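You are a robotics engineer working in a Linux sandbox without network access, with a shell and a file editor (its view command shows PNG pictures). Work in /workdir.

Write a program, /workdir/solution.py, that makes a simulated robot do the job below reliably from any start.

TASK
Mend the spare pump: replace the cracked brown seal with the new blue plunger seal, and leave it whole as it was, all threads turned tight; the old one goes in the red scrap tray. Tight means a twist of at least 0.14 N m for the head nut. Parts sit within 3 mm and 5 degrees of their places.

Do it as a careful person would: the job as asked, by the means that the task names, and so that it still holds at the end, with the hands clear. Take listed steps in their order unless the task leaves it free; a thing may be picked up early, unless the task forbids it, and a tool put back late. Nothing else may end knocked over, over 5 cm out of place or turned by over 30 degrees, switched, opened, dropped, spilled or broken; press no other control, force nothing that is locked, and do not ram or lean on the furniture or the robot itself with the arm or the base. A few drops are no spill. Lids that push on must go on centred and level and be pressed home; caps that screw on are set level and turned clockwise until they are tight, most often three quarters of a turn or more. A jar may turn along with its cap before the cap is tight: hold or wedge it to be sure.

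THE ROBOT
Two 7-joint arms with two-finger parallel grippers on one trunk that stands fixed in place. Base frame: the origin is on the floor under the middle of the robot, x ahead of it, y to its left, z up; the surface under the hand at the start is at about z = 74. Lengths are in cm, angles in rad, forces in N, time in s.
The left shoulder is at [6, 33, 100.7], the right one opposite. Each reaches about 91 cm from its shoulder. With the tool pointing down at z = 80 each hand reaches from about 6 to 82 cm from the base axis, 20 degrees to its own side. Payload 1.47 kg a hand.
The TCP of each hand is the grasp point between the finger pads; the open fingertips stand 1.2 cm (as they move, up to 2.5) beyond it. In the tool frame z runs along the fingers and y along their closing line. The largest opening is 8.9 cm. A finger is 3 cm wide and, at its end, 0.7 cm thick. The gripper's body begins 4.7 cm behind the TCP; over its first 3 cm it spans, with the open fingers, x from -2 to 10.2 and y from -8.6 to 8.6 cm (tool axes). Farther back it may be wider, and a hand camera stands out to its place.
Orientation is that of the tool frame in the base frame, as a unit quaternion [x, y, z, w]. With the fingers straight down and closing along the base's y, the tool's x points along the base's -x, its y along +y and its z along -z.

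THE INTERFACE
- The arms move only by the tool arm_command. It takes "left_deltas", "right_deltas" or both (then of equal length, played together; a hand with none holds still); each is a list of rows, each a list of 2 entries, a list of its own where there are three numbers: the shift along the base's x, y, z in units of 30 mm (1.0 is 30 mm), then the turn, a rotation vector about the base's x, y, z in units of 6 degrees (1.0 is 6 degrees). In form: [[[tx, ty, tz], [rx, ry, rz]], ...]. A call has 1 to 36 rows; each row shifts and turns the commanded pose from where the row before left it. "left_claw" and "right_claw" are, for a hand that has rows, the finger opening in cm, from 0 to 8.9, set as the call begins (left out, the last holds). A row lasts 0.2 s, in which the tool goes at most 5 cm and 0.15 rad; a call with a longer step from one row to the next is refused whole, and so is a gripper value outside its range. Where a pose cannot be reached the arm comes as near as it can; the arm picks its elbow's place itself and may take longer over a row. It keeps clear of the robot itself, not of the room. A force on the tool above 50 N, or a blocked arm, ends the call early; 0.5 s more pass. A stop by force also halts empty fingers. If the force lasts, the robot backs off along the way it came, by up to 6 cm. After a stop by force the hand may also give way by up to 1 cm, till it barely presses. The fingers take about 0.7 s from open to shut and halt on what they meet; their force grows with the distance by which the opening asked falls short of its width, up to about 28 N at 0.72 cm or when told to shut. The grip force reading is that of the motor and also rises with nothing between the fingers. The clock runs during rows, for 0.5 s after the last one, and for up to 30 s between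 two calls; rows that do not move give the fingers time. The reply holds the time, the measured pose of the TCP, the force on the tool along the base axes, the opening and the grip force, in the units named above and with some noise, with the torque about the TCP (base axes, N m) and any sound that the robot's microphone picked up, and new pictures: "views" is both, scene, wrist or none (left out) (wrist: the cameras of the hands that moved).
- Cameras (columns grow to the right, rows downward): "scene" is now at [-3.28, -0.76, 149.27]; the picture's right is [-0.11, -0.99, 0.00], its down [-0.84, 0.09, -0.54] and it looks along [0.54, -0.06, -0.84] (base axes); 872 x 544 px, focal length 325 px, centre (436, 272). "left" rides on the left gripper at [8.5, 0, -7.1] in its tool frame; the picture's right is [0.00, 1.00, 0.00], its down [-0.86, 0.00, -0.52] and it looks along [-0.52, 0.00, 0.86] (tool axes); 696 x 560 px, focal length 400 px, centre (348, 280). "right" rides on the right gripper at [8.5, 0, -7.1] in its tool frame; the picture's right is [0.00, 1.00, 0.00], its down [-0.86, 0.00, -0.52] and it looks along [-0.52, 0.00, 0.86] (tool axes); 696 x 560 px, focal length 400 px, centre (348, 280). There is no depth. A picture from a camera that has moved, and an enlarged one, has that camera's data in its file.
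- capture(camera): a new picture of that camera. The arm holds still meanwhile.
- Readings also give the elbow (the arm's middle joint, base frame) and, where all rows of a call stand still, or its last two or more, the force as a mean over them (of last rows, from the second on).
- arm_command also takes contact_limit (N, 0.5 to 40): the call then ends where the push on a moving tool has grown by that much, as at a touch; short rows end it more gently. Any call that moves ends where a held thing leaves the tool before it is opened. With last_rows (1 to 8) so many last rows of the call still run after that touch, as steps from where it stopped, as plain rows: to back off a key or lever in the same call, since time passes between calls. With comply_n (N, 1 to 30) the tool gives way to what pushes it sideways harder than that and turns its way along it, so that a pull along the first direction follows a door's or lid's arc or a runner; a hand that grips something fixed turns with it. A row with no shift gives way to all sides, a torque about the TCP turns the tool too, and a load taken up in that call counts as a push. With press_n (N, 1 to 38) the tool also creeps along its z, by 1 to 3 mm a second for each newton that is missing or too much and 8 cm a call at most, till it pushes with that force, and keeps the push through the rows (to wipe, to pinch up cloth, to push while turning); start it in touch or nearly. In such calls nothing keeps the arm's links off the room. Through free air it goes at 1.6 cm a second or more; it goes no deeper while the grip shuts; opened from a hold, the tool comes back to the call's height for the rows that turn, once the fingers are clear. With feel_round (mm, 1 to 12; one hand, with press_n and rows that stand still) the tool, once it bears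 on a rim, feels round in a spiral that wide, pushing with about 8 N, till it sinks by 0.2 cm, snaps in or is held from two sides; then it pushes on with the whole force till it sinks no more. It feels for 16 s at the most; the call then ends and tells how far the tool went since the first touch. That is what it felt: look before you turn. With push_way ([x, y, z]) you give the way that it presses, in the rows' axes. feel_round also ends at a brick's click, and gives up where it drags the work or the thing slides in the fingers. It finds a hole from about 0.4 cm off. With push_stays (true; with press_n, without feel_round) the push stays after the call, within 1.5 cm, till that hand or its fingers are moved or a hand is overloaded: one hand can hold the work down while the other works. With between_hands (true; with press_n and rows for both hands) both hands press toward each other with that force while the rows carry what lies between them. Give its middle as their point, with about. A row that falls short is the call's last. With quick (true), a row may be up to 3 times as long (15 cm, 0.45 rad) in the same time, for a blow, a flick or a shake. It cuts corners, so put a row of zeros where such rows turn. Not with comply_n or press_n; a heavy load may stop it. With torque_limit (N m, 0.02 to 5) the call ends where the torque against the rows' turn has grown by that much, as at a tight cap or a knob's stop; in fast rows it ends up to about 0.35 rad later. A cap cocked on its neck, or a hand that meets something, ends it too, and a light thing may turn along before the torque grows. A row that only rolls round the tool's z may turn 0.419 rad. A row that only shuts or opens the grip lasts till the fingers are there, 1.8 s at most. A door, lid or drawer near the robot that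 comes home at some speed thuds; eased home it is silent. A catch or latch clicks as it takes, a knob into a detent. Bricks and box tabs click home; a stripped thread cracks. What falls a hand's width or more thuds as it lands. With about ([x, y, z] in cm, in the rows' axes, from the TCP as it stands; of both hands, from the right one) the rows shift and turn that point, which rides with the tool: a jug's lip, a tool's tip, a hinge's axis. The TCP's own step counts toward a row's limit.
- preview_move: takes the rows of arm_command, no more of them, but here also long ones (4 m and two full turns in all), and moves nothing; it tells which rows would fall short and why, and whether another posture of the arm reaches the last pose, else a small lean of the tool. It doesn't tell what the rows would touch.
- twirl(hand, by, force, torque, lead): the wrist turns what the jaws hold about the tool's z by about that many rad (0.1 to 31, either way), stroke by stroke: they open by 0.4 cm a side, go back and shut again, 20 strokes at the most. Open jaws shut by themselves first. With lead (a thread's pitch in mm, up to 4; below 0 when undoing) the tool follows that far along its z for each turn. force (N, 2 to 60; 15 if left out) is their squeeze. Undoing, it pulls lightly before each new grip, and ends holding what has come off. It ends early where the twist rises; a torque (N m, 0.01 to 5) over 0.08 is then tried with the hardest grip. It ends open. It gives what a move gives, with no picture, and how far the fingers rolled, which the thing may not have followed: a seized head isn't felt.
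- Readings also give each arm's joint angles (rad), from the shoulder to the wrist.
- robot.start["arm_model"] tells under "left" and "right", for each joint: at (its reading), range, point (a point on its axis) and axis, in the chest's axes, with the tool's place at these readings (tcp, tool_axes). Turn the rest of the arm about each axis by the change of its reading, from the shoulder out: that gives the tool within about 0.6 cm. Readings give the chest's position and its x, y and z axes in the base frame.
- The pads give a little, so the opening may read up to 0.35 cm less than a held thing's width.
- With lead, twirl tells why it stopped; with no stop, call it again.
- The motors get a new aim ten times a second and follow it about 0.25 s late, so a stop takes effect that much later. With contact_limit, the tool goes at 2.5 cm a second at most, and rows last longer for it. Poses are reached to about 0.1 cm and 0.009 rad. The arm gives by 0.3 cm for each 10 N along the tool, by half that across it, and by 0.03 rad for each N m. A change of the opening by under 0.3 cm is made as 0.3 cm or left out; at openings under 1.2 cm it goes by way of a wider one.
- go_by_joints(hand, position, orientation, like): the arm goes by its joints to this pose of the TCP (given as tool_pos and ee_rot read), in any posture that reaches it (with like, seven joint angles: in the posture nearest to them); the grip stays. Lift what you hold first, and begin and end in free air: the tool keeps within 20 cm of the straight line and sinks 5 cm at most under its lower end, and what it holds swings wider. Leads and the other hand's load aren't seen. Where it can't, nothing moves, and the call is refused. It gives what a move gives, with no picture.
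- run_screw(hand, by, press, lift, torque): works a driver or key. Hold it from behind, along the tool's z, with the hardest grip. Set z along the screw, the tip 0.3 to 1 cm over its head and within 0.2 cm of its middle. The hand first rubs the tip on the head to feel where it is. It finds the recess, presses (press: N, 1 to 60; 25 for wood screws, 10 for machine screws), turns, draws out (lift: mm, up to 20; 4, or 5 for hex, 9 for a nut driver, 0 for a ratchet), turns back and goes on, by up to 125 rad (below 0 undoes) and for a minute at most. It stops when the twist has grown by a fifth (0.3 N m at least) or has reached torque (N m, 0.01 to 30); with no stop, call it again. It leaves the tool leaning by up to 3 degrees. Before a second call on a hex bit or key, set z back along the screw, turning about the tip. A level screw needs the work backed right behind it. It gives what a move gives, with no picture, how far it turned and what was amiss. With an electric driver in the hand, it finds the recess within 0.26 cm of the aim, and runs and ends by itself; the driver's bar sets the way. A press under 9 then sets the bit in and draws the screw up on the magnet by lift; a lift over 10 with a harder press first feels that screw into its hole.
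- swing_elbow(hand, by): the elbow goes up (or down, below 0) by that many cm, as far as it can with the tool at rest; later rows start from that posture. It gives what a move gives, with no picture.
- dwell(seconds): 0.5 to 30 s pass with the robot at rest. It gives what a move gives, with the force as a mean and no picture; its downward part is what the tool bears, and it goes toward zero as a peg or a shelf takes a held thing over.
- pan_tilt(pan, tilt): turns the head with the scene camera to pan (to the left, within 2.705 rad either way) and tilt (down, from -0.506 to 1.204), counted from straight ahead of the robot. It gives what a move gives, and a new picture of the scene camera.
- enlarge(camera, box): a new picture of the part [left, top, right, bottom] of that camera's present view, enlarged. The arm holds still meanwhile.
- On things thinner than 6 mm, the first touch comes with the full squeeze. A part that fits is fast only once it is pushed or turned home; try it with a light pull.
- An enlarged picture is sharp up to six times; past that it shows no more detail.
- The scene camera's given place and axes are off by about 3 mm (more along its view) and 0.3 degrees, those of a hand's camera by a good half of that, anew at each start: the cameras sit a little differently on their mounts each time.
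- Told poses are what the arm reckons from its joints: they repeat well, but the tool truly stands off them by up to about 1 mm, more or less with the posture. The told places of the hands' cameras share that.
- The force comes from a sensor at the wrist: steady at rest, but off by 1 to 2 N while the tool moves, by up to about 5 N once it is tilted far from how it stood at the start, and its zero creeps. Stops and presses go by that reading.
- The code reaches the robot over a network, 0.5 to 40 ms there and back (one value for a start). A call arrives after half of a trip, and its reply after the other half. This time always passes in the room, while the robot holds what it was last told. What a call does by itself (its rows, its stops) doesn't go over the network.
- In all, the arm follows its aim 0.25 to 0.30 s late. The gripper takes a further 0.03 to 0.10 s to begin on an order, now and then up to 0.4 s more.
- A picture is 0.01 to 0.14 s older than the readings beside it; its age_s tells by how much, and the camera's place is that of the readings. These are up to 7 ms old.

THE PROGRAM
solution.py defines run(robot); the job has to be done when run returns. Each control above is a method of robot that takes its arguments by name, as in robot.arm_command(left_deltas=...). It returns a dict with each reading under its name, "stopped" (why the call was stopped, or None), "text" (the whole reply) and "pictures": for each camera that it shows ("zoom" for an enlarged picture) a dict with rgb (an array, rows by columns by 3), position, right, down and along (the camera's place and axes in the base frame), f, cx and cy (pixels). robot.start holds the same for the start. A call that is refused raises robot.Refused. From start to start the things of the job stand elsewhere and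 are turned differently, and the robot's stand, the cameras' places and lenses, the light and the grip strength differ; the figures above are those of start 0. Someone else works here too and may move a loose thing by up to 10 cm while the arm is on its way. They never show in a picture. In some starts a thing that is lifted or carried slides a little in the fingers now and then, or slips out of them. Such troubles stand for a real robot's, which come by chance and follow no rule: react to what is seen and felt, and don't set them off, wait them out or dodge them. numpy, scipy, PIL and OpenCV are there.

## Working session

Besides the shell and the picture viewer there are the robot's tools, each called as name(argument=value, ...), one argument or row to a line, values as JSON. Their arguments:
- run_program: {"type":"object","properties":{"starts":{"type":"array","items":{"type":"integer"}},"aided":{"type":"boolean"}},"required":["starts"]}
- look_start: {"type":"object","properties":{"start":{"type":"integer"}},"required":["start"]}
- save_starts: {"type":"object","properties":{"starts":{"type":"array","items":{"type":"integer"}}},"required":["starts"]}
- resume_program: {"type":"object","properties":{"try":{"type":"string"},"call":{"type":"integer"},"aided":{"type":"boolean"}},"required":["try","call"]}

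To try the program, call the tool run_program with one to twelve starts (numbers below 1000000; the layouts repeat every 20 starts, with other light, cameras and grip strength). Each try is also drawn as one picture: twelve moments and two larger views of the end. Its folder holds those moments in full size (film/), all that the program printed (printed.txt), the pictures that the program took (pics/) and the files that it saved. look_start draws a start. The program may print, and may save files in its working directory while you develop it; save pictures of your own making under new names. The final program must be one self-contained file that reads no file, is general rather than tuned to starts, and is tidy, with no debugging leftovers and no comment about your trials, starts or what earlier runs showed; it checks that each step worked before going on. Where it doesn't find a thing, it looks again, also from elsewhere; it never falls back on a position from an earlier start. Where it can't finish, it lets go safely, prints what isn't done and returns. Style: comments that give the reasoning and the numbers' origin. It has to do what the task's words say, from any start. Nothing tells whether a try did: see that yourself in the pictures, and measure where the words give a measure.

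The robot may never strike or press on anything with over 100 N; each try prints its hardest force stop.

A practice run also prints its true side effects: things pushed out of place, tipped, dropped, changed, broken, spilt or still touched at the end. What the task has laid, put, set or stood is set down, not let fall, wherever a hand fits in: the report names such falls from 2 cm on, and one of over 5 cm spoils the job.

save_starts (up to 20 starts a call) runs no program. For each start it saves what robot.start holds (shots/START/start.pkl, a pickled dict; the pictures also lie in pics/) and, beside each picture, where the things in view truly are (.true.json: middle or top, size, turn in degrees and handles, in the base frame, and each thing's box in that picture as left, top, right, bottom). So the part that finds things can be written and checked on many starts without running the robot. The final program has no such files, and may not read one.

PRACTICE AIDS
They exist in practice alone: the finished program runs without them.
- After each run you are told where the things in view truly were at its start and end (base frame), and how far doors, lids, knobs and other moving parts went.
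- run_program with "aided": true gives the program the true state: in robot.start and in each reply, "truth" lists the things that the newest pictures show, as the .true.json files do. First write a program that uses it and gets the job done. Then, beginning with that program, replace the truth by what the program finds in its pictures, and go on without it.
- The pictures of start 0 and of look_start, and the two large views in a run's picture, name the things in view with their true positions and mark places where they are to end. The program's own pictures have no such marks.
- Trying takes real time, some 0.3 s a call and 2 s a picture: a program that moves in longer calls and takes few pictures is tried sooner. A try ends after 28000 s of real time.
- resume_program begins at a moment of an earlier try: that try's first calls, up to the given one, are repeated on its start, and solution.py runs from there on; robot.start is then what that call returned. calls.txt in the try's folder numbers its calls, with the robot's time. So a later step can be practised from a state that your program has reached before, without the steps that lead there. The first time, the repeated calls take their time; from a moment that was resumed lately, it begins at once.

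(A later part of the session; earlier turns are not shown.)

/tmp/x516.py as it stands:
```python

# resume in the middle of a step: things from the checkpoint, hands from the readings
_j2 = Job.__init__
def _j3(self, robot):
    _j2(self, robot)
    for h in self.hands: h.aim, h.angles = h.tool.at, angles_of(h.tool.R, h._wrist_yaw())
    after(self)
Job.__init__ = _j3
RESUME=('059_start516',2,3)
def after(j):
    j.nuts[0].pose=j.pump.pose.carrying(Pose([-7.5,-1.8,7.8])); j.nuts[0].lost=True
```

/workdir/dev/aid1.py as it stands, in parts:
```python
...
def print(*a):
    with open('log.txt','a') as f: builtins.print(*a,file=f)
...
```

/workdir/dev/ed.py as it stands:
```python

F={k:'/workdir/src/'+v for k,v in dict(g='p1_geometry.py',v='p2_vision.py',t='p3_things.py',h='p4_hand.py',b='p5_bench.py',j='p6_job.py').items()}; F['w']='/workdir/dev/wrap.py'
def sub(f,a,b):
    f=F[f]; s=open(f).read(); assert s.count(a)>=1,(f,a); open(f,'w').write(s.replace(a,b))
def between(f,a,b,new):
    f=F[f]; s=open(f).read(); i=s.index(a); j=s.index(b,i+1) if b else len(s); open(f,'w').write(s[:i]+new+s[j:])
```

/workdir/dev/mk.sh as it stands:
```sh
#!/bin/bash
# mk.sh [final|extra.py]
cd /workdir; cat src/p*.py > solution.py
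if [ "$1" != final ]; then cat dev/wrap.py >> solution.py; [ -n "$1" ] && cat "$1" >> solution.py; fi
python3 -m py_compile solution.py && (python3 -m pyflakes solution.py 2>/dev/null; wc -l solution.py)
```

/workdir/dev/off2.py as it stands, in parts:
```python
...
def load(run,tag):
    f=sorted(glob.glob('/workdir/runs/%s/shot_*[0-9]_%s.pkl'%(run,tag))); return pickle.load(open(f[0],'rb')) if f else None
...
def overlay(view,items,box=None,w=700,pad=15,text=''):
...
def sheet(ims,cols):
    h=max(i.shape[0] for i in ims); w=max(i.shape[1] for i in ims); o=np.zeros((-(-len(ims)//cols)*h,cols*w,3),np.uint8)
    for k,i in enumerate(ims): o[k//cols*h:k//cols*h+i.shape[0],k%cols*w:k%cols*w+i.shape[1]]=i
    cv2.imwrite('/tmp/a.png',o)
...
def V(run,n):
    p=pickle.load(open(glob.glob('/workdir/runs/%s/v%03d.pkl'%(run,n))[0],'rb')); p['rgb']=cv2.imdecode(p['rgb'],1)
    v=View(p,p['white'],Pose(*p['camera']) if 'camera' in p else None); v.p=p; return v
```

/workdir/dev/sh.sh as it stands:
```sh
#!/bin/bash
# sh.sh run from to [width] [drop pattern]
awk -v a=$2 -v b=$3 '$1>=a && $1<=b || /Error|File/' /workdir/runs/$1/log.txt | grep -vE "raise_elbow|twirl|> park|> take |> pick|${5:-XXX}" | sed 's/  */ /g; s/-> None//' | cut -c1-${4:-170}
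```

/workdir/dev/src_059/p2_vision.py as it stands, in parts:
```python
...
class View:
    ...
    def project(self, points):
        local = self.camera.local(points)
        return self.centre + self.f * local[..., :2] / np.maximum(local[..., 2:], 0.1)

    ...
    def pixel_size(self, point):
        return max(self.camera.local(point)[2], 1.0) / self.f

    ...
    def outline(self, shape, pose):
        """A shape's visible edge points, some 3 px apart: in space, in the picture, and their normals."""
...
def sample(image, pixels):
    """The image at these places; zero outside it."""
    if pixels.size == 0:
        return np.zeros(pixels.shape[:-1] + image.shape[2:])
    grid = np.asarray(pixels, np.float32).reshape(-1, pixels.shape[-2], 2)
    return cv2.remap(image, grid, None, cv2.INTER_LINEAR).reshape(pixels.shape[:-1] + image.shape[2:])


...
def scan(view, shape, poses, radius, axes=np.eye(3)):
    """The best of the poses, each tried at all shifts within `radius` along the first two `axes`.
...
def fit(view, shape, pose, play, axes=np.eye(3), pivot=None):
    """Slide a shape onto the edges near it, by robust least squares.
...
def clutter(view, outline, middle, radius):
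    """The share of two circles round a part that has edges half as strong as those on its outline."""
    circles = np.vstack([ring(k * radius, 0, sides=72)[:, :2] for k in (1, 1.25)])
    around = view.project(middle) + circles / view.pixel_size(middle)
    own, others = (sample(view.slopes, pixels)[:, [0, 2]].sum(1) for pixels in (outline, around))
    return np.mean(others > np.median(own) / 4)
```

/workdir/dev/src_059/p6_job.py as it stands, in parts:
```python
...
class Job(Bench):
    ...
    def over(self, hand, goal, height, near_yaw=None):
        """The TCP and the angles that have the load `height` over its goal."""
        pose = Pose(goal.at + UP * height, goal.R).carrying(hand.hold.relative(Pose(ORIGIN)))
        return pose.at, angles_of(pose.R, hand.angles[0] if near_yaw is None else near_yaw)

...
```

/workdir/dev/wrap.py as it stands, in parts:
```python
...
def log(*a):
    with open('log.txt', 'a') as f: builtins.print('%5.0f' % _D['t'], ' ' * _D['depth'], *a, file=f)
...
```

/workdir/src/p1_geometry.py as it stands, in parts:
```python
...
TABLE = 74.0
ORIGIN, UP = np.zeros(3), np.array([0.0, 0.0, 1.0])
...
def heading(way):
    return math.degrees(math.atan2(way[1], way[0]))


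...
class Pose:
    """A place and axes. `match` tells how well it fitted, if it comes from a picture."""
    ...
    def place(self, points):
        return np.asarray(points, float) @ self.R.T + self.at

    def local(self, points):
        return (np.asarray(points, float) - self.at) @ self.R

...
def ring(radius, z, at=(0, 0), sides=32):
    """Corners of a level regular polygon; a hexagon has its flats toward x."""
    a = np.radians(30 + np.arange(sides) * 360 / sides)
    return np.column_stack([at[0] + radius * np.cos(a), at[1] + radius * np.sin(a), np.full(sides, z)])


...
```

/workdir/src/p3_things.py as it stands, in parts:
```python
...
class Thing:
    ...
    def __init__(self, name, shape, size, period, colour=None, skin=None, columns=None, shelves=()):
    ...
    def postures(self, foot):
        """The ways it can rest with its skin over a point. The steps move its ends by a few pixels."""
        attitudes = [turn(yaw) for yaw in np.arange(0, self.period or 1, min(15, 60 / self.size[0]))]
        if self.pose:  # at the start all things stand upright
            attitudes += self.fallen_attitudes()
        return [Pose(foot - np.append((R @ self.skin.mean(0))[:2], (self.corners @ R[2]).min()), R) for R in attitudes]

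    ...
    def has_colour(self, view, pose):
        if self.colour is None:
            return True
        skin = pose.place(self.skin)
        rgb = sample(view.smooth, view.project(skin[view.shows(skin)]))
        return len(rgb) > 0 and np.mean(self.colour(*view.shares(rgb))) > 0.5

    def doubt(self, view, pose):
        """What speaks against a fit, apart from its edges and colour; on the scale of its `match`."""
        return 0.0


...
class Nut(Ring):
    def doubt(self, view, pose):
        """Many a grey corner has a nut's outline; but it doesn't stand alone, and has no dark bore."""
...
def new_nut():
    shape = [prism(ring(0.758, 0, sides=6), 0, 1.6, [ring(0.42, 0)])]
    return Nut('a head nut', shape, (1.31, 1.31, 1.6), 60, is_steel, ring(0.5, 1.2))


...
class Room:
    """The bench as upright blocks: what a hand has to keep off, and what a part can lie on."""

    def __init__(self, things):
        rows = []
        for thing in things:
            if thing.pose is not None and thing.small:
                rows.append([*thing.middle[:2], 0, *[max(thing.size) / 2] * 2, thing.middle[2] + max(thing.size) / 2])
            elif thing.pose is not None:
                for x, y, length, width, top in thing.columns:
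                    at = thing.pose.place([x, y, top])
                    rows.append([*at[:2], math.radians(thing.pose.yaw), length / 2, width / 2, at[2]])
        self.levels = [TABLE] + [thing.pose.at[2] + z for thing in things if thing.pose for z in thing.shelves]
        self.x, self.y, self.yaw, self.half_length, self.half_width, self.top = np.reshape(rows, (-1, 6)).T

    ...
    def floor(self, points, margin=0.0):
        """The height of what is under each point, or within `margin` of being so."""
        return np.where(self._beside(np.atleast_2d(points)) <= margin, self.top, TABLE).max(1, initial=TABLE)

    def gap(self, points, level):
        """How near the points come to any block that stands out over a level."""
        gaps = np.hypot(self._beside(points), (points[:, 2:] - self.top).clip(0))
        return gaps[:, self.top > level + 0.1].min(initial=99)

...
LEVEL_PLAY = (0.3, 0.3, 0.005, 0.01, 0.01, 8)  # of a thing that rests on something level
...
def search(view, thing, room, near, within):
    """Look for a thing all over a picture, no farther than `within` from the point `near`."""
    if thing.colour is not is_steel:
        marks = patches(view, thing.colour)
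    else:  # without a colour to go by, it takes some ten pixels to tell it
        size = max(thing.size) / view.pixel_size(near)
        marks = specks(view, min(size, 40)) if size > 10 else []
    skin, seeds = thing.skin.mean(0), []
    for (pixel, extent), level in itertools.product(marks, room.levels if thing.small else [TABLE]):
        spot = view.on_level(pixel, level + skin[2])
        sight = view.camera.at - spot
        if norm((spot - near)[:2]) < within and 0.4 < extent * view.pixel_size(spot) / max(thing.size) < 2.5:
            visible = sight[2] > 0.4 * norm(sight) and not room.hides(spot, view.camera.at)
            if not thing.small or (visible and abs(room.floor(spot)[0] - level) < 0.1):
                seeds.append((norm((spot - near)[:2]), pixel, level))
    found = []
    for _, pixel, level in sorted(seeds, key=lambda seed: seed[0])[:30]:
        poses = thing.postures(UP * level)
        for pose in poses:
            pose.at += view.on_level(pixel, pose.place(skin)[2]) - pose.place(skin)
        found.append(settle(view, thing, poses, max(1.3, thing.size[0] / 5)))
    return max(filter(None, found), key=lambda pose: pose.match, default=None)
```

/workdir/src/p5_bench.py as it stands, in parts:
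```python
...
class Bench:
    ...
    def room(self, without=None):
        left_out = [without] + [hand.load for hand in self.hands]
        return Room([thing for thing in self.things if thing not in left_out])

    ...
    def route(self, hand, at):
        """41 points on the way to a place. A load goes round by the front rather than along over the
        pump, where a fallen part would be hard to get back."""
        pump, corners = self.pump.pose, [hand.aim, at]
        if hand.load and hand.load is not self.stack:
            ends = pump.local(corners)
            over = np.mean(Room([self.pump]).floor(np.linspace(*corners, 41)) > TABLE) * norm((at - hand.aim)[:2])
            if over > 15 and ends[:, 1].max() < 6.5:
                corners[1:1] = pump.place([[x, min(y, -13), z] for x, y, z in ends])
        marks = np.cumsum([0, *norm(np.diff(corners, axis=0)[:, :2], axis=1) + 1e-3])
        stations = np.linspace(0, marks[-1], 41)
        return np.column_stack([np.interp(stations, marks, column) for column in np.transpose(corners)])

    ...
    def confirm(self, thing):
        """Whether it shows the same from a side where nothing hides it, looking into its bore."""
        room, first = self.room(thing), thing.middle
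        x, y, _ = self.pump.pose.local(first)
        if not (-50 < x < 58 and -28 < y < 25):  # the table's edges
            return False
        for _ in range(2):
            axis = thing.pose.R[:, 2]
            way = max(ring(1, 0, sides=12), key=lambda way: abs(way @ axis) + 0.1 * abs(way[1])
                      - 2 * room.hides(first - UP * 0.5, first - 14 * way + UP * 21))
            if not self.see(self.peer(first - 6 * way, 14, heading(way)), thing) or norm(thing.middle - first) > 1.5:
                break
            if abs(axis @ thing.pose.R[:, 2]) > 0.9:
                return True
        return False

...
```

```bash
cd /workdir && dev/sh.sh 063_start516 210 590 130 | grep -vE "False P\[(45|46)" | head -60; echo ......; dev/sh.sh 063_start516 620 1290 130 | awk '!/60 -> False/' | head -70
```

```text
 227 nut_on 0  
 227 > hunt nut
 233 see v3 nut 60 -> True P[ 4.42 26.74 74.66] y-86.4 t90.0 m0.68
 233 > confirm nut
 233 see v3 nut 60 -> True P[17.01 43.36 74.66] y-136.8 t90.0 m0.48
 233 > confirm nut
 233 see v3 nut 60 -> True P[ 6.71 37.8 74.66] y108.2 t90.0 m0.47
 233 > confirm nut
 254 see v5 nut 60 -> True P[45.68 2.77 82.46] y95.3 t90.0 m0.60
 254 > confirm nut
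 262 see v5 nut 60 -> True P[45.04 2.75 82.46] y94.2 t90.0 m0.64
 262 > confirm nut
 266 see v5 nut 60 -> True P[ 44.46 -14.6 75.46] y109.5 t90.0 m0.52
 266 > confirm nut
 271 see v8 nut -> False P[ 44.46 -14.6 75.46] y109.5 t90.0 m0.52
 271 see v4 nut 60 -> False P[44.74 17.5 81.8 ] y-89.7 t0.0 m0.00
 278 see v9 nut 60 -> True P[46.64 16.96 82.46] y80.9 t90.0 m0.56
 278 > confirm nut
 284 see v9 nut 60 -> True P[60.04 2.44 75.06] y-0.9 t90.0 m0.54
 284 > confirm nut
 291 see v11 nut -> False P[60.04 2.44 75.06] y-0.9 t90.0 m0.54
 291 see v9 nut 60 -> False P[44.74 17.5 81.8 ] y-89.7 t0.0 m0.00
 304 see v12 nut 60 -> True P[61.62 14.09 74.8 ] y-1.1 t0.0 m0.95
 304 > confirm nut
 311 see v13 nut -> False P[61.62 14.09 74.8 ] y-1.1 t0.0 m0.95
 311 see v12 nut 60 -> True P[59.09 22.47 74.66] y-108.0 t90.0 m0.75
 311 > confirm nut
 317 see v14 nut -> False P[59.09 22.47 74.66] y-108.0 t90.0 m0.75
 317 see v12 nut 60 -> True P[62.73 18.75 75.46] y6.3 t90.0 m0.72
 317 > confirm nut
 326 see v15 nut -> True P[62.24 18.42 75.54] y-166.7 t90.0 m0.46
 331 see v16 nut -> False P[62.24 18.42 75.54] y-166.7 t90.0 m0.46
 335 see v17 nut 60 -> True P[60.19 4.37 74.66] y-4.8 t90.0 m0.58
 335 > confirm nut
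 342 see v18 nut -> False P[60.19 4.37 74.66] y-4.8 t90.0 m0.58
 342 see v17 nut 60 -> False P[44.74 17.5 81.8 ] y-89.7 t0.0 m0.00
 355 see v19 nut 60 -> True P[61.37 -7.04 74.66] y177.7 t90.0 m0.61
 355 > confirm nut
 362 see v20 nut -> False P[61.37 -7.04 74.66] y177.7 t90.0 m0.61
 362 see v19 nut 60 -> True P[ 4.84 -28.31 74.66] y-123.8 t90.0 m0.60
 362 > confirm nut
 362 see v19 nut 60 -> False P[44.74 17.5 81.8 ] y-89.7 t0.0 m0.00
 374 see v21 nut 60 -> True P[59.06 22.49 74.66] y-31.1 t90.0 m0.73
 374 > confirm nut
 381 see v22 nut -> False P[59.06 22.49 74.66] y-31.1 t90.0 m0.73
 381 see v21 nut 60 -> True P[42.19 17.49 75.46] y-67.2 t90.0 m0.64
 381 > confirm nut
 387 see v23 nut -> False P[42.19 17.49 75.46] y-67.2 t90.0 m0.64
 387 see v21 nut 60 -> True P[ 7.56 37.04 74.66] y-86.6 t90.0 m0.47
 387 > confirm nut
 393 see v24 nut 60 -> True P[17.27 43.78 74.66] y-119.2 t90.0 m0.56
 393 > confirm nut
 393 see v24 nut 60 -> True P[46.04 15.83 82.46] y-7.7 t90.0 m0.53
 393 > confirm nut
 399 see v24 nut 60 -> True P[42.52 14. 82.46] y-45.3 t90.0 m0.49
 399 > confirm nut
 406 see v26 nut -> False P[42.52 14. 82.46] y-45.3 t90.0 m0.49
 413 see v27 nut 60 -> True P[42.11 4.83 75.46] y21.9 t90.0 m0.65
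 413 > confirm nut
 422 see v28 nut -> False P[42.11 4.83 75.46] y21.9 t90.0 m0.65
......
 620 shut_on L nut [37.55 25.06 74.66] 1.31  hold P[ 0.08 -0. 2.21] y-51.4 t89.9 m0.54 open 1.48
 621 . L to [37.4 24.37 78.37] is [37.45 24.36 78.34] [77.2 0. 0. ] F [-0.4 0. -0.5] tw -0.01 
 621 > set_down L [37.5 24.96 74. ] [105.69 -65. 0. ]
 626 STOP arm_command stopped in row 12 (left hand): the held thing left the tool; the commanded pose is now the measured one
 626 !! set_down Dropped('a head nut slipped out of the fingers')
 626 > regroup a head nut slipped out of the fingers
 626 > remove_nut 0
 631 nut_on 0  
 631 > hunt nut
 638 see v52 nut 60 -> True P[44.34 16.28 82.46] y160.3 t90.0 m0.57
 638 > confirm nut
 647 see v53 nut -> False P[44.34 16.28 82.46] y160.3 t90.0 m0.57
 647 see v52 nut 60 -> True P[37.08 33.95 74.66] y-107.7 t90.0 m0.48
 647 > confirm nut
 657 see v54 nut -> True P[35.82 34.38 74.66] y127.9 t90.0 m0.91
 662 see v55 nut -> False P[35.82 34.38 74.66] y127.9 t90.0 m0.91
 670 see v57 nut 60 -> True P[52.23 66.82 74.66] y49.0 t90.0 m0.70
 670 > confirm nut
 670 see v57 nut 60 -> True P[45.67 2.73 82.46] y92.2 t90.0 m0.67
 670 > confirm nut
 682 see v58 nut -> False P[45.67 2.73 82.46] y92.2 t90.0 m0.67
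 682 see v57 nut 60 -> True P[45.05 2.72 82.46] y98.5 t90.0 m0.63
 682 > confirm nut
 686 see v59 nut -> False P[45.05 2.72 82.46] y98.5 t90.0 m0.63
 698 see v60 nut 60 -> True P[62.63 14.16 75.46] y2.5 t90.0 m0.83
 698 > confirm nut
 705 see v61 nut -> False P[62.63 14.16 75.46] y2.5 t90.0 m0.83
 705 see v60 nut 60 -> True P[62.83 19.33 75.06] y12.5 t90.0 m0.73
 705 > confirm nut
 710 see v62 nut -> False P[62.83 19.33 75.06] y12.5 t90.0 m0.73
 710 see v60 nut 60 -> True P[62.46 18.83 75.06] y4.7 t90.0 m0.81
 710 > confirm nut
 714 see v63 nut -> False P[62.46 18.83 75.06] y4.7 t90.0 m0.81
 718 see v64 nut 60 -> True P[35.94 33.48 74.66] y51.9 t90.0 m0.57
 718 > confirm nut
 727 see v65 nut -> False P[35.94 33.48 74.66] y51.9 t90.0 m0.57
 727 see v64 nut 60 -> True P[47.11 15.93 82.46] y-128.1 t90.0 m0.50
 727 > confirm nut
 735 see v66 nut -> False P[47.11 15.93 82.46] y-128.1 t90.0 m0.50
 743 see v67 nut 60 -> True P[61.17 20.32 75.46] y-4.0 t90.0 m0.67
 743 > confirm nut
 750 see v68 nut -> False P[61.17 20.32 75.46] y-4.0 t90.0 m0.67
 750 see v67 nut 60 -> True P[60.24 4.7 74.66] y-4.6 t90.0 m0.58
 750 > confirm nut
 759 see v69 nut -> False P[60.24 4.7 74.66] y-4.6 t90.0 m0.58
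 771 see v70 nut 60 -> True P[61.36 -7.75 74.66] y23.7 t90.0 m0.79
 771 > confirm nut
 778 see v71 nut -> True P[61.15 -9.65 74.66] y-97.2 t90.0 m0.50
 789 see v72 nut -> False P[61.15 -9.65 74.66] y-97.2 t90.0 m0.50
 803 see v73 nut 60 -> True P[ 0.25 36.91 74.66] y-95.8 t90.0 m0.72
 803 > confirm nut
 803 see v73 nut 60 -> True P[ 6.81 37.55 74.66] y-91.7 t90.0 m0.63
 803 > confirm nut
 803 see v73 nut 60 -> True P[17.36 44.08 74.66] y-116.6 t90.0 m0.54
 803 > confirm nut
 809 see v74 nut 60 -> True P[-10.86 38.08 74.66] y-167.4 t90.0 m0.67
 809 > confirm nut
 809 see v74 nut 60 -> True P[17.2 44.02 74.66] y-99.6 t90.0 m0.63
 809 > confirm nut
 809 see v74 nut 60 -> True P[-14.07 21.03 74.66] y-44.7 t90.0 m0.56
 809 > confirm nut
 816 see v75 nut 60 -> True P[ 8.96 36.55 74.66] y-129.2 t90.0 m0.76
 816 > confirm nut
 816 see v75 nut 60 -> True P[ 3.25 27.2 74.66] y54.8 t90.0 m0.64
 816 > confirm nut
 816 see v75 nut 60 -> True P[ 1.04 44.33 74.66] y-155.3 t90.0 m0.62
 816 > confirm nut
 823 see v76 nut 60 -> True P[61.49 23.8 75.06] y74.8 t90.0 m0.80
 823 > confirm nut
 831 see v77 nut -> False P[61.49 23.8 75.06] y74.8 t90.0 m0.80
```

```bash
cd /workdir && cat > /tmp/v.py <<'E'
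exec(open('/workdir/dev/off2.py').read())
ims=[]
for n,p in ((14,[59.75,22.35,74.66]),(22,[59.75,22.35,74.66]),(54,[36.5,34.9,74.66]),(55,[36.5,34.9,74.66]),(65,[36.5,34.9,74.66]),(52,[36.5,34.9,74.66])):
    v=V('063_start516',n); im=overlay(v,[],box=0,w=520,text=str(n)); q=v.project(np.array(p))*520/696
    cv2.circle(im,tuple(q.round().astype(int).tolist()),22,(0,0,255),1); ims.append(im)
sheet(ims,3)
E
python3 /tmp/v.py
```

```text
(no output)
```

View /tmp/a.png

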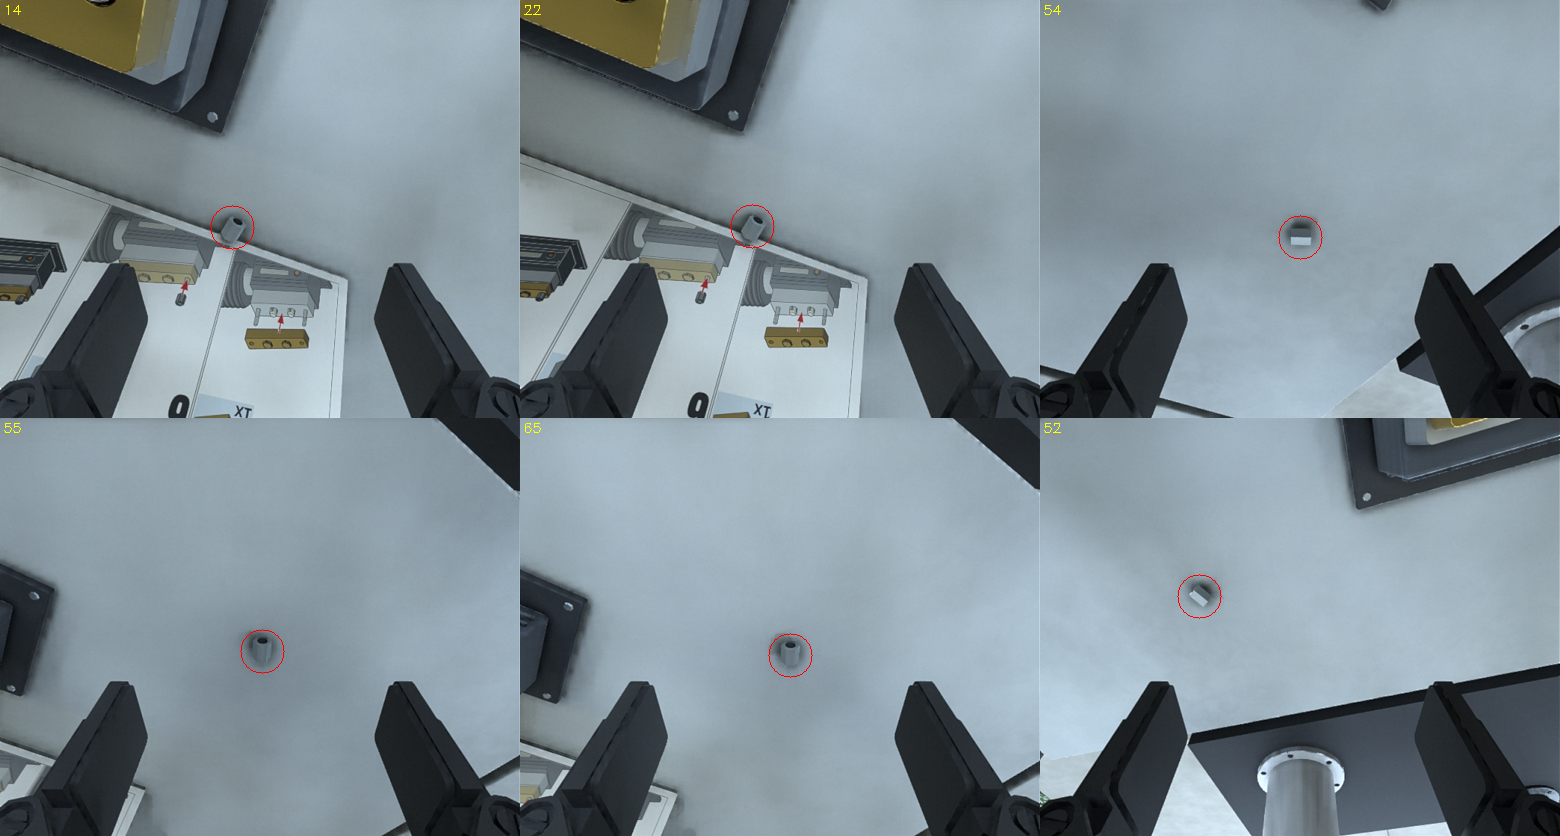

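```bash
cd /workdir && cat > /tmp/v.py <<'E'
exec(open('/workdir/dev/off2.py').read())
ims=[]; nut=new_nut(); nut.pose=Pose(ORIGIN)
for n,p in ((14,[59.75,22.35,74.]),(22,[59.75,22.35,74.]),(54,[36.5,34.9,74.]),(55,[36.5,34.9,74.]),(65,[36.5,34.9,74.]),(52,[36.5,34.9,74.])):
    v=V('063_start516',n); poses=nut.postures(np.array(p))
    for _, group in itertools.groupby(poses, lambda pose: round(pose.R[2, 2], 1)):
        rough=scan(v,nut.shape,list(group),1.3); pose=fit(v,nut.shape,rough,LEVEL_PLAY,pivot=rough.place(nut.centre))
        print(n,'tilt %.0f rough %.2f fit %.2f colour %s doubt %.2f'%(rough.tilt,rough.match,pose.match,nut.has_colour(v,pose),nut.doubt(v,pose)),pose.place(nut.centre),heading(pose.R[:,2]))
    ims.append(overlay(v,[(nut.shape,pose)],w=420,text=str(n)))
sheet(ims,3)
E
python3 /tmp/v.py
```

```text
14 tilt 0 rough 0.22 fit 0.51 colour True doubt 1.19 [59.73 22.3  74.8 ] -33.47745911318811
14 tilt 90 rough 0.39 fit 0.78 colour True doubt 0.33 [59.82 22.45 74.66] -6.088963218237841
22 tilt 0 rough 0.25 fit 0.39 colour True doubt 1.14 [59.69 22.32 74.8 ] 116.69594461127873
22 tilt 90 rough 0.40 fit 0.76 colour True doubt 0.29 [59.77 22.47 74.66] -5.781076034549232
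54 tilt 0 rough 0.24 fit 0.37 colour True doubt 0.73 [37.02 33.59 74.8 ] -123.58544754816846
54 tilt 90 rough 0.49 fit 0.97 colour True doubt 0.06 [36.53 34.76 74.66] 28.531339146219427
55 tilt 0 rough 0.18 fit 0.45 colour True doubt 0.99 [36.36 34.78 74.8 ] -37.306653377661185
55 tilt 90 rough 0.40 fit 0.62 colour True doubt 0.31 [36.35 34.78 74.66] 28.009248418866378
65 tilt 0 rough 0.18 fit 0.40 colour True doubt 1.05 [36.38 34.72 74.8 ] 101.87039239588033
65 tilt 90 rough 0.36 fit 0.72 colour True doubt 0.28 [36.34 34.74 74.66] 28.882391200307293
52 tilt 0 rough 0.22 fit 0.38 colour True doubt 0.74 [37.12 33.7  74.8 ] 135.0060427113604
52 tilt 90 rough 0.37 fit 0.49 colour True doubt 0.01 [36.69 34.64 74.66] 119.43952329464248
```

View /tmp/a.png

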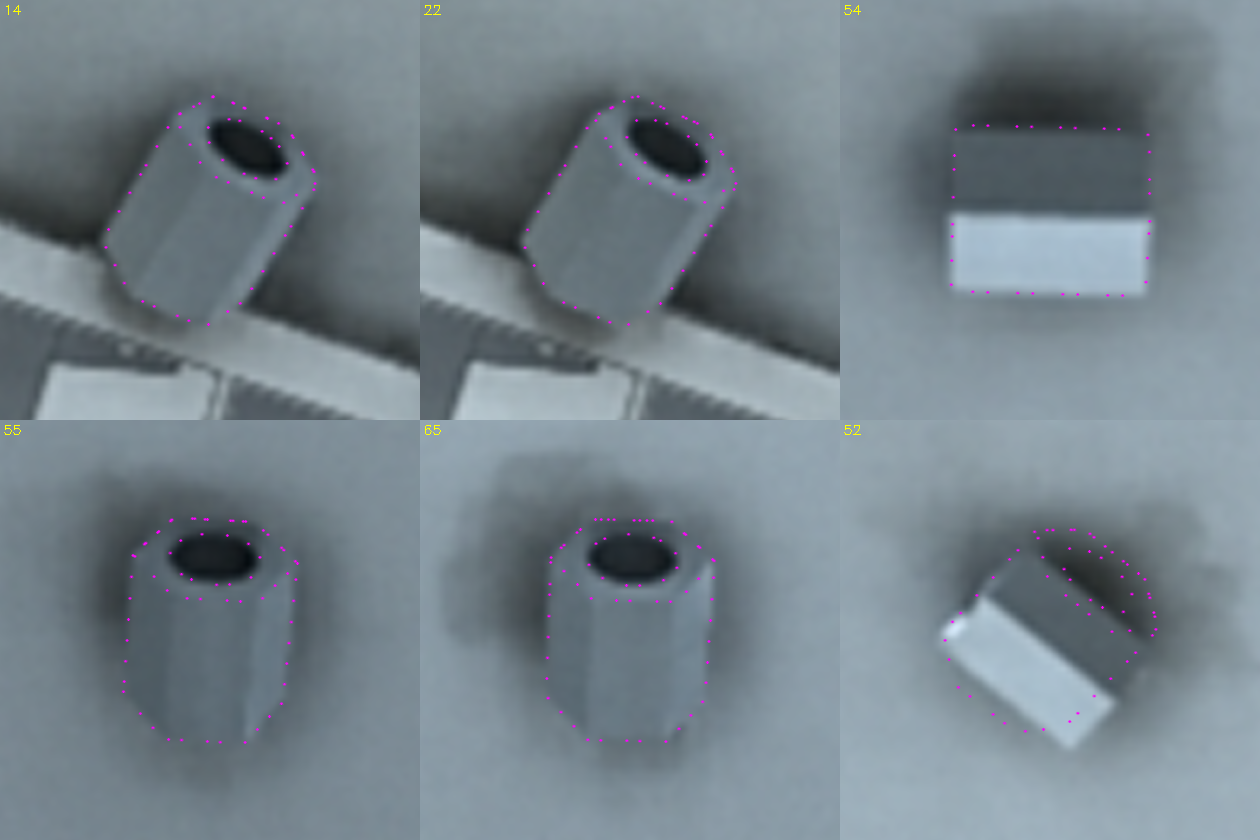

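```bash
cd /workdir && cat > dev/nutdoubt.py <<'E'
exec(open('/workdir/dev/off2.py').read())
import re
from multiprocessing import Pool
items=[]
for f in sorted(glob.glob('/workdir/runs/0[3-9]*/log.txt')):
    run=f.split('/')[-2]
    if int(run[:3])<34: continue
    L=[re.sub(' +',' ',l) for l in open(f)]
    pend=[]; hunting=False
    for l in L:
        if '> hunt nut' in l: hunting=True
        m=re.search(r'see v(\d+) nut (60 )?-> (\w+) P\[ ?([-\d.]+) ([-\d.]+) ([-\d.]+) ?\] y([-\d.]+) t([\d.]+)',l)
        if m and hunting and (m[3]=='True' or not m[2]): pend.append((run,int(m[1]),bool(m[2]),np.array([float(m[k]) for k in (4,5,6)]),float(m[8])))
        m=re.search(r'shut_on \w nut \[ ?([-\d.]+) ([-\d.]+) ([-\d.]+)',l)
        if m and pend:
            t=np.array([float(m[k]) for k in (1,2,3)])
            for p in pend: items.append(p+(norm((p[3]-t)[:2])<1.9,t))
            pend=[]; hunting=False
def one(it):
    run,n,wide,p,tilt,true,t=it
    try: v=V(run,n)
    except Exception: return None
    nut=new_nut(); nut.pose=Pose(ORIGIN); out=[]
    foot=np.append((t if true else p)[:2],p[2]-(0.66 if tilt>45 else 0))
    for _, group in itertools.groupby(nut.postures(foot), lambda pose: round(pose.R[2, 2], 1)):
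        rough=scan(v,nut.shape,list(group),1.3)
        if rough.match<.2: continue
        pose=fit(v,nut.shape,rough,LEVEL_PLAY,pivot=rough.place(nut.centre))
        if pose.match<=.45 or not nut.has_colour(v,pose): continue
        mid=pose.place(nut.centre); outline=v.outline(nut.shape,pose)[1]
        circles=np.vstack([ring(k*1.5,0,sides=72)[:,:2] for k in (1,1.25)]); around=v.project(mid)+circles/v.pixel_size(mid)
        own,oth=(sample(v.slopes,px)[:,[0,2]].sum(1) for px in (outline,around))
        sight=pose.local(v.camera.at)-nut.centre; ratio=np.nan
        if abs(sight[2])>.35*norm(sight):
            end=nut.size[2]*(sight[2]>0); b,f=(sample(v.smooth,v.project(pose.place(ring(r,end)))).mean() for r in (.2,.56)); ratio=b/f
        out.append(dict(run=run,n=n,wide=wide,true=true,tilt=pose.tilt,rough=rough.match,m=pose.match,own=own,oth=oth,ratio=ratio,mid=mid,off=norm((mid-t)[:2])))
    return out
print(len(items))
with Pool(2) as p: r=[x for x in p.map(one,items) if x is not None]
pickle.dump(r,open('/tmp/nd.pkl','wb'))
E
export OMP_NUM_THREADS=1; time python3 dev/nutdoubt.py; cat > /tmp/v.py <<'E'
import pickle,numpy as np
r=[x for x in pickle.load(open('/tmp/nd.pkl','rb')) if x]
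print(len(r))
def ev(name,f):
    for wide in (False,True):
        T=[];Fa=[]
        for c in r:
            if c[0]['wide']!=wide: continue
            s=max(f(x) for x in c); (T if c[0]['true'] else Fa).append(s)
        T,Fa=np.array(T),np.array(Fa)
        print('%-14s wide %d true %d/%d false %d/%d'%(name,wide,(T>.45).sum(),len(T),(Fa>.45).sum(),len(Fa)),np.sort(T)[:6].round(2),np.sort(Fa)[-6:].round(2))
bore=lambda x,t=.8: .5*(x['ratio']>t)
ev('now',lambda x:x['m']-np.mean(x['oth']>np.median(x['own'])/4)-bore(x))
for p in (65,75,85): ev('p%d'%p,lambda x:x['m']-np.mean(x['oth']>np.percentile(x['own'],p)/4)-bore(x))
ev('mean',lambda x:x['m']-np.mean(x['oth']>np.mean(x['own'])/4)-bore(x))
ev('mean .65',lambda x:x['m']-np.mean(x['oth']>np.mean(x['own'])/4)-bore(x,.65))
ev('bonus',lambda x:x['m']-np.mean(x['oth']>np.median(x['own'])/4)-bore(x)+.25*(x['ratio']<.45))
for t in (True,False): print(t,np.sort([x['ratio'] for c in r for x in [max(c,key=lambda x:x['m'])] if x['true']==t and not x['wide'] and x['ratio']==x['ratio']]).round(2))
E
python3 /tmp/v.py
```

```text
401
309
now            wide 0 true 96/107 false 14/47 [0.29 0.3  0.34 0.35 0.35 0.39] [0.59 0.65 0.67 0.75 0.94 0.94]
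now            wide 1 true 57/59 false 85/96 [0.17 0.44 0.5  0.51 0.53 0.54] [0.7  0.71 0.74 0.83 0.89 0.91]
p65            wide 0 true 107/107 false 20/47 [0.49 0.51 0.51 0.51 0.51 0.52] [0.64 0.67 0.72 0.77 0.94 0.94]
p65            wide 1 true 58/59 false 88/96 [0.38 0.47 0.54 0.56 0.58 0.61] [0.73 0.74 0.78 0.83 0.89 0.92]
p75            wide 0 true 107/107 false 23/47 [0.51 0.55 0.55 0.56 0.57 0.57] [0.66 0.67 0.75 0.77 0.94 0.94]
p75            wide 1 true 58/59 false 89/96 [0.41 0.47 0.54 0.56 0.59 0.61] [0.77 0.78 0.8  0.84 0.89 0.93]
p85            wide 0 true 107/107 false 25/47 [0.51 0.57 0.58 0.58 0.61 0.62] [0.67 0.67 0.78 0.8  0.94 0.94]
p85            wide 1 true 59/59 false 90/96 [0.46 0.47 0.54 0.6  0.62 0.62] [0.81 0.82 0.84 0.84 0.89 0.93]
mean           wide 0 true 107/107 false 16/47 [0.51 0.53 0.53 0.53 0.54 0.54] [0.59 0.65 0.73 0.77 0.94 0.94]
mean           wide 1 true 57/59 false 86/96 [0.33 0.45 0.54 0.56 0.58 0.58] [0.72 0.73 0.74 0.83 0.89 0.9 ]
mean .65       wide 0 true 107/107 false 15/47 [0.45 0.51 0.53 0.53 0.53 0.54] [0.59 0.59 0.65 0.73 0.94 0.94]
mean .65       wide 1 true 55/59 false 86/96 [-0.05  0.06  0.08  0.33  0.54  0.58] [0.69 0.73 0.74 0.83 0.89 0.9 ]
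bonus          wide 0 true 106/107 false 14/47 [0.45 0.54 0.55 0.56 0.56 0.59] [0.59 0.65 0.67 0.75 0.94 1.19]
bonus          wide 1 true 57/59 false 87/96 [0.17 0.44 0.5  0.51 0.53 0.54] [0.72 0.74 0.74 0.83 1.14 1.16]
True [0.08 0.08 0.08 0.09 0.16 0.17 0.18 0.18 0.19 0.19 0.2  0.21 0.21 0.22
 0.22 0.22 0.23 0.23 0.24 0.25 0.25 0.25 0.25 0.26 0.26 0.26 0.26 0.27
 0.27 0.27 0.27 0.28 0.28 0.28 0.28 0.28 0.28 0.3  0.3  0.31 0.31 0.31
 0.31 0.31 0.31 0.31 0.31 0.32 0.32 0.33 0.33 0.33 0.33 0.33 0.33 0.33
 0.34 0.34 0.34 0.34 0.35 0.35 0.35 0.37 0.38 0.39 0.39 0.39 0.39 0.39
 0.39 0.39 0.41 0.41 0.41 0.42 0.42 0.43 0.44 0.45 0.46 0.46 0.46 0.49
 0.49 0.5  0.5  0.5  0.5  0.51 0.51 0.51 0.51 0.52 0.55 0.57 0.61 0.62
 0.66]
False [0.28 0.47 0.52 0.68 0.73 0.85 1.   1.01 1.01 1.1 ]/workdir/dev/nutdoubt.py:35: RuntimeWarning: invalid value encountered in scalar divide
  end=nut.size[2]*(sight[2]>0); b,f=(sample(v.smooth,v.project(pose.place(ring(r,end)))).mean() for r in (.2,.56)); ratio=b/f
/workdir/dev/nutdoubt.py:35: RuntimeWarning: invalid value encountered in scalar divide
  end=nut.size[2]*(sight[2]>0); b,f=(sample(v.smooth,v.project(pose.place(ring(r,end)))).mean() for r in (.2,.56)); ratio=b/f

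real	0m38.129s
user	1m6.559s
sys	0m5.353s
```

```bash
cd /workdir && cat > /tmp/e.py <<'E'
exec(open('/workdir/dev/ed.py').read())
sub('v',"np.median(own) / 4","np.mean(own) / 4")
sub('t','''    def __init__(self, things):
        rows = []
''','''    def __init__(self, things, pump):
        self.pump, rows = pump, []
''')
sub('t','''    def gap(self, points, level):''','''    def bears(self, spot, level):
        """Whether a part can lie at a spot on that level. The table's edges are reckoned from the pump."""
        x, y, _ = self.pump.pose.local(spot)
        return -50 < x < 58 and -28 < y < 25 and abs(self.floor(spot)[0] - level) < 0.01

    def gap(self, points, level):''')
sub('t',"(visible and abs(room.floor(spot)[0] - level) < 0.1)","(visible and room.bears(spot, level))")
sub('b',"return Room([thing for thing in self.things if thing not in left_out])","return Room([thing for thing in self.things if thing not in left_out], self.pump)")
sub('b',"""            over = np.mean(Room([self.pump]).floor(np.linspace(*corners, 41)) > TABLE) * norm((at - hand.aim)[:2])
            if over > 15 and""","""            over = Room([self.pump], self.pump).floor(np.linspace(*corners, 41)) > TABLE
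            if over.mean() * norm((at - hand.aim)[:2]) > 15 and""")
sub('b',"""        x, y, _ = self.pump.pose.local(first)
        if not (-50 < x < 58 and -28 < y < 25):  # the table's edges
            return False
""","")
E
python3 /tmp/e.py; grep -n "Room(" src/*.py dev/wg.py dev/ng2.py; grep -n "table's\|Its front edge" src/*.py; dev/mk.sh /tmp/x516.py
```

```text
src/p5_bench.py:29:        return Room([thing for thing in self.things if thing not in left_out], self.pump)
src/p5_bench.py:53:            over = Room([self.pump], self.pump).floor(np.linspace(*corners, 41)) > TABLE
src/p3_things.py:278:        """Whether a part can lie at a spot on that level. The table's edges are reckoned from the pump."""
src/p5_bench.py:343:        """Places on the table with room about them, nearest first. Its front edge is 28 cm from the pump."""
1909 solution.py
```

resume_program(
  try="059_start516",
  call=44,
)

```text
start 516: the program ran to its end; ended at 381 s after 119 calls; force stops 0; side effects: none; picture: runs/064_start516/film.png
truly, at the start (base frame, cm): blue plunger seal middle [33.3, -14.1, 74.5], turned -14.0 degrees; seal case middle [46.5, 10.0, 83.4], turned -90.0 degrees; brass pump head middle [46.5, 10.0, 86.2], turned -90.0 degrees; head nut middle [46.5, 15.6, 87.8], turned -90.0 degrees; head nut middle [46.5, 4.4, 87.8], turned -90.0 degrees; red scrap tray top [31.0, -26.0, 74.4], turned -90.0 degrees; tee socket wrench middle [47.0, -23.0, 79.5], turned -90.0 degrees
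truly, at the end (base frame, cm): blue plunger seal middle [33.3, -14.1, 74.5], turned -14.0 degrees; seal case middle [46.5, 10.0, 83.4], turned -90.0 degrees; brass pump head middle [46.5, 10.0, 86.2], turned -90.0 degrees; head nut middle [37.5, 24.9, 74.8], turned -134.0 degrees; head nut middle [46.5, 4.4, 87.8], turned -90.0 degrees; red scrap tray top [31.0, -26.0, 74.4], turned -90.0 degrees; red scrap tray middle [31.0, -26.0, 75.3], turned -90.0 degrees; tee socket wrench middle [47.0, -23.0, 79.5], turned -90.0 degrees
The pump is mended.
```

```bash
cd /workdir; cat dev/drop.py > /tmp/x2.py; echo "DROP.update(nut=0.6, brown=0.7, blue=0.7, wrench=0.3); SEED=7" >> /tmp/x2.py; dev/mk.sh /tmp/x2.py
```

```text
1927 solution.py
```

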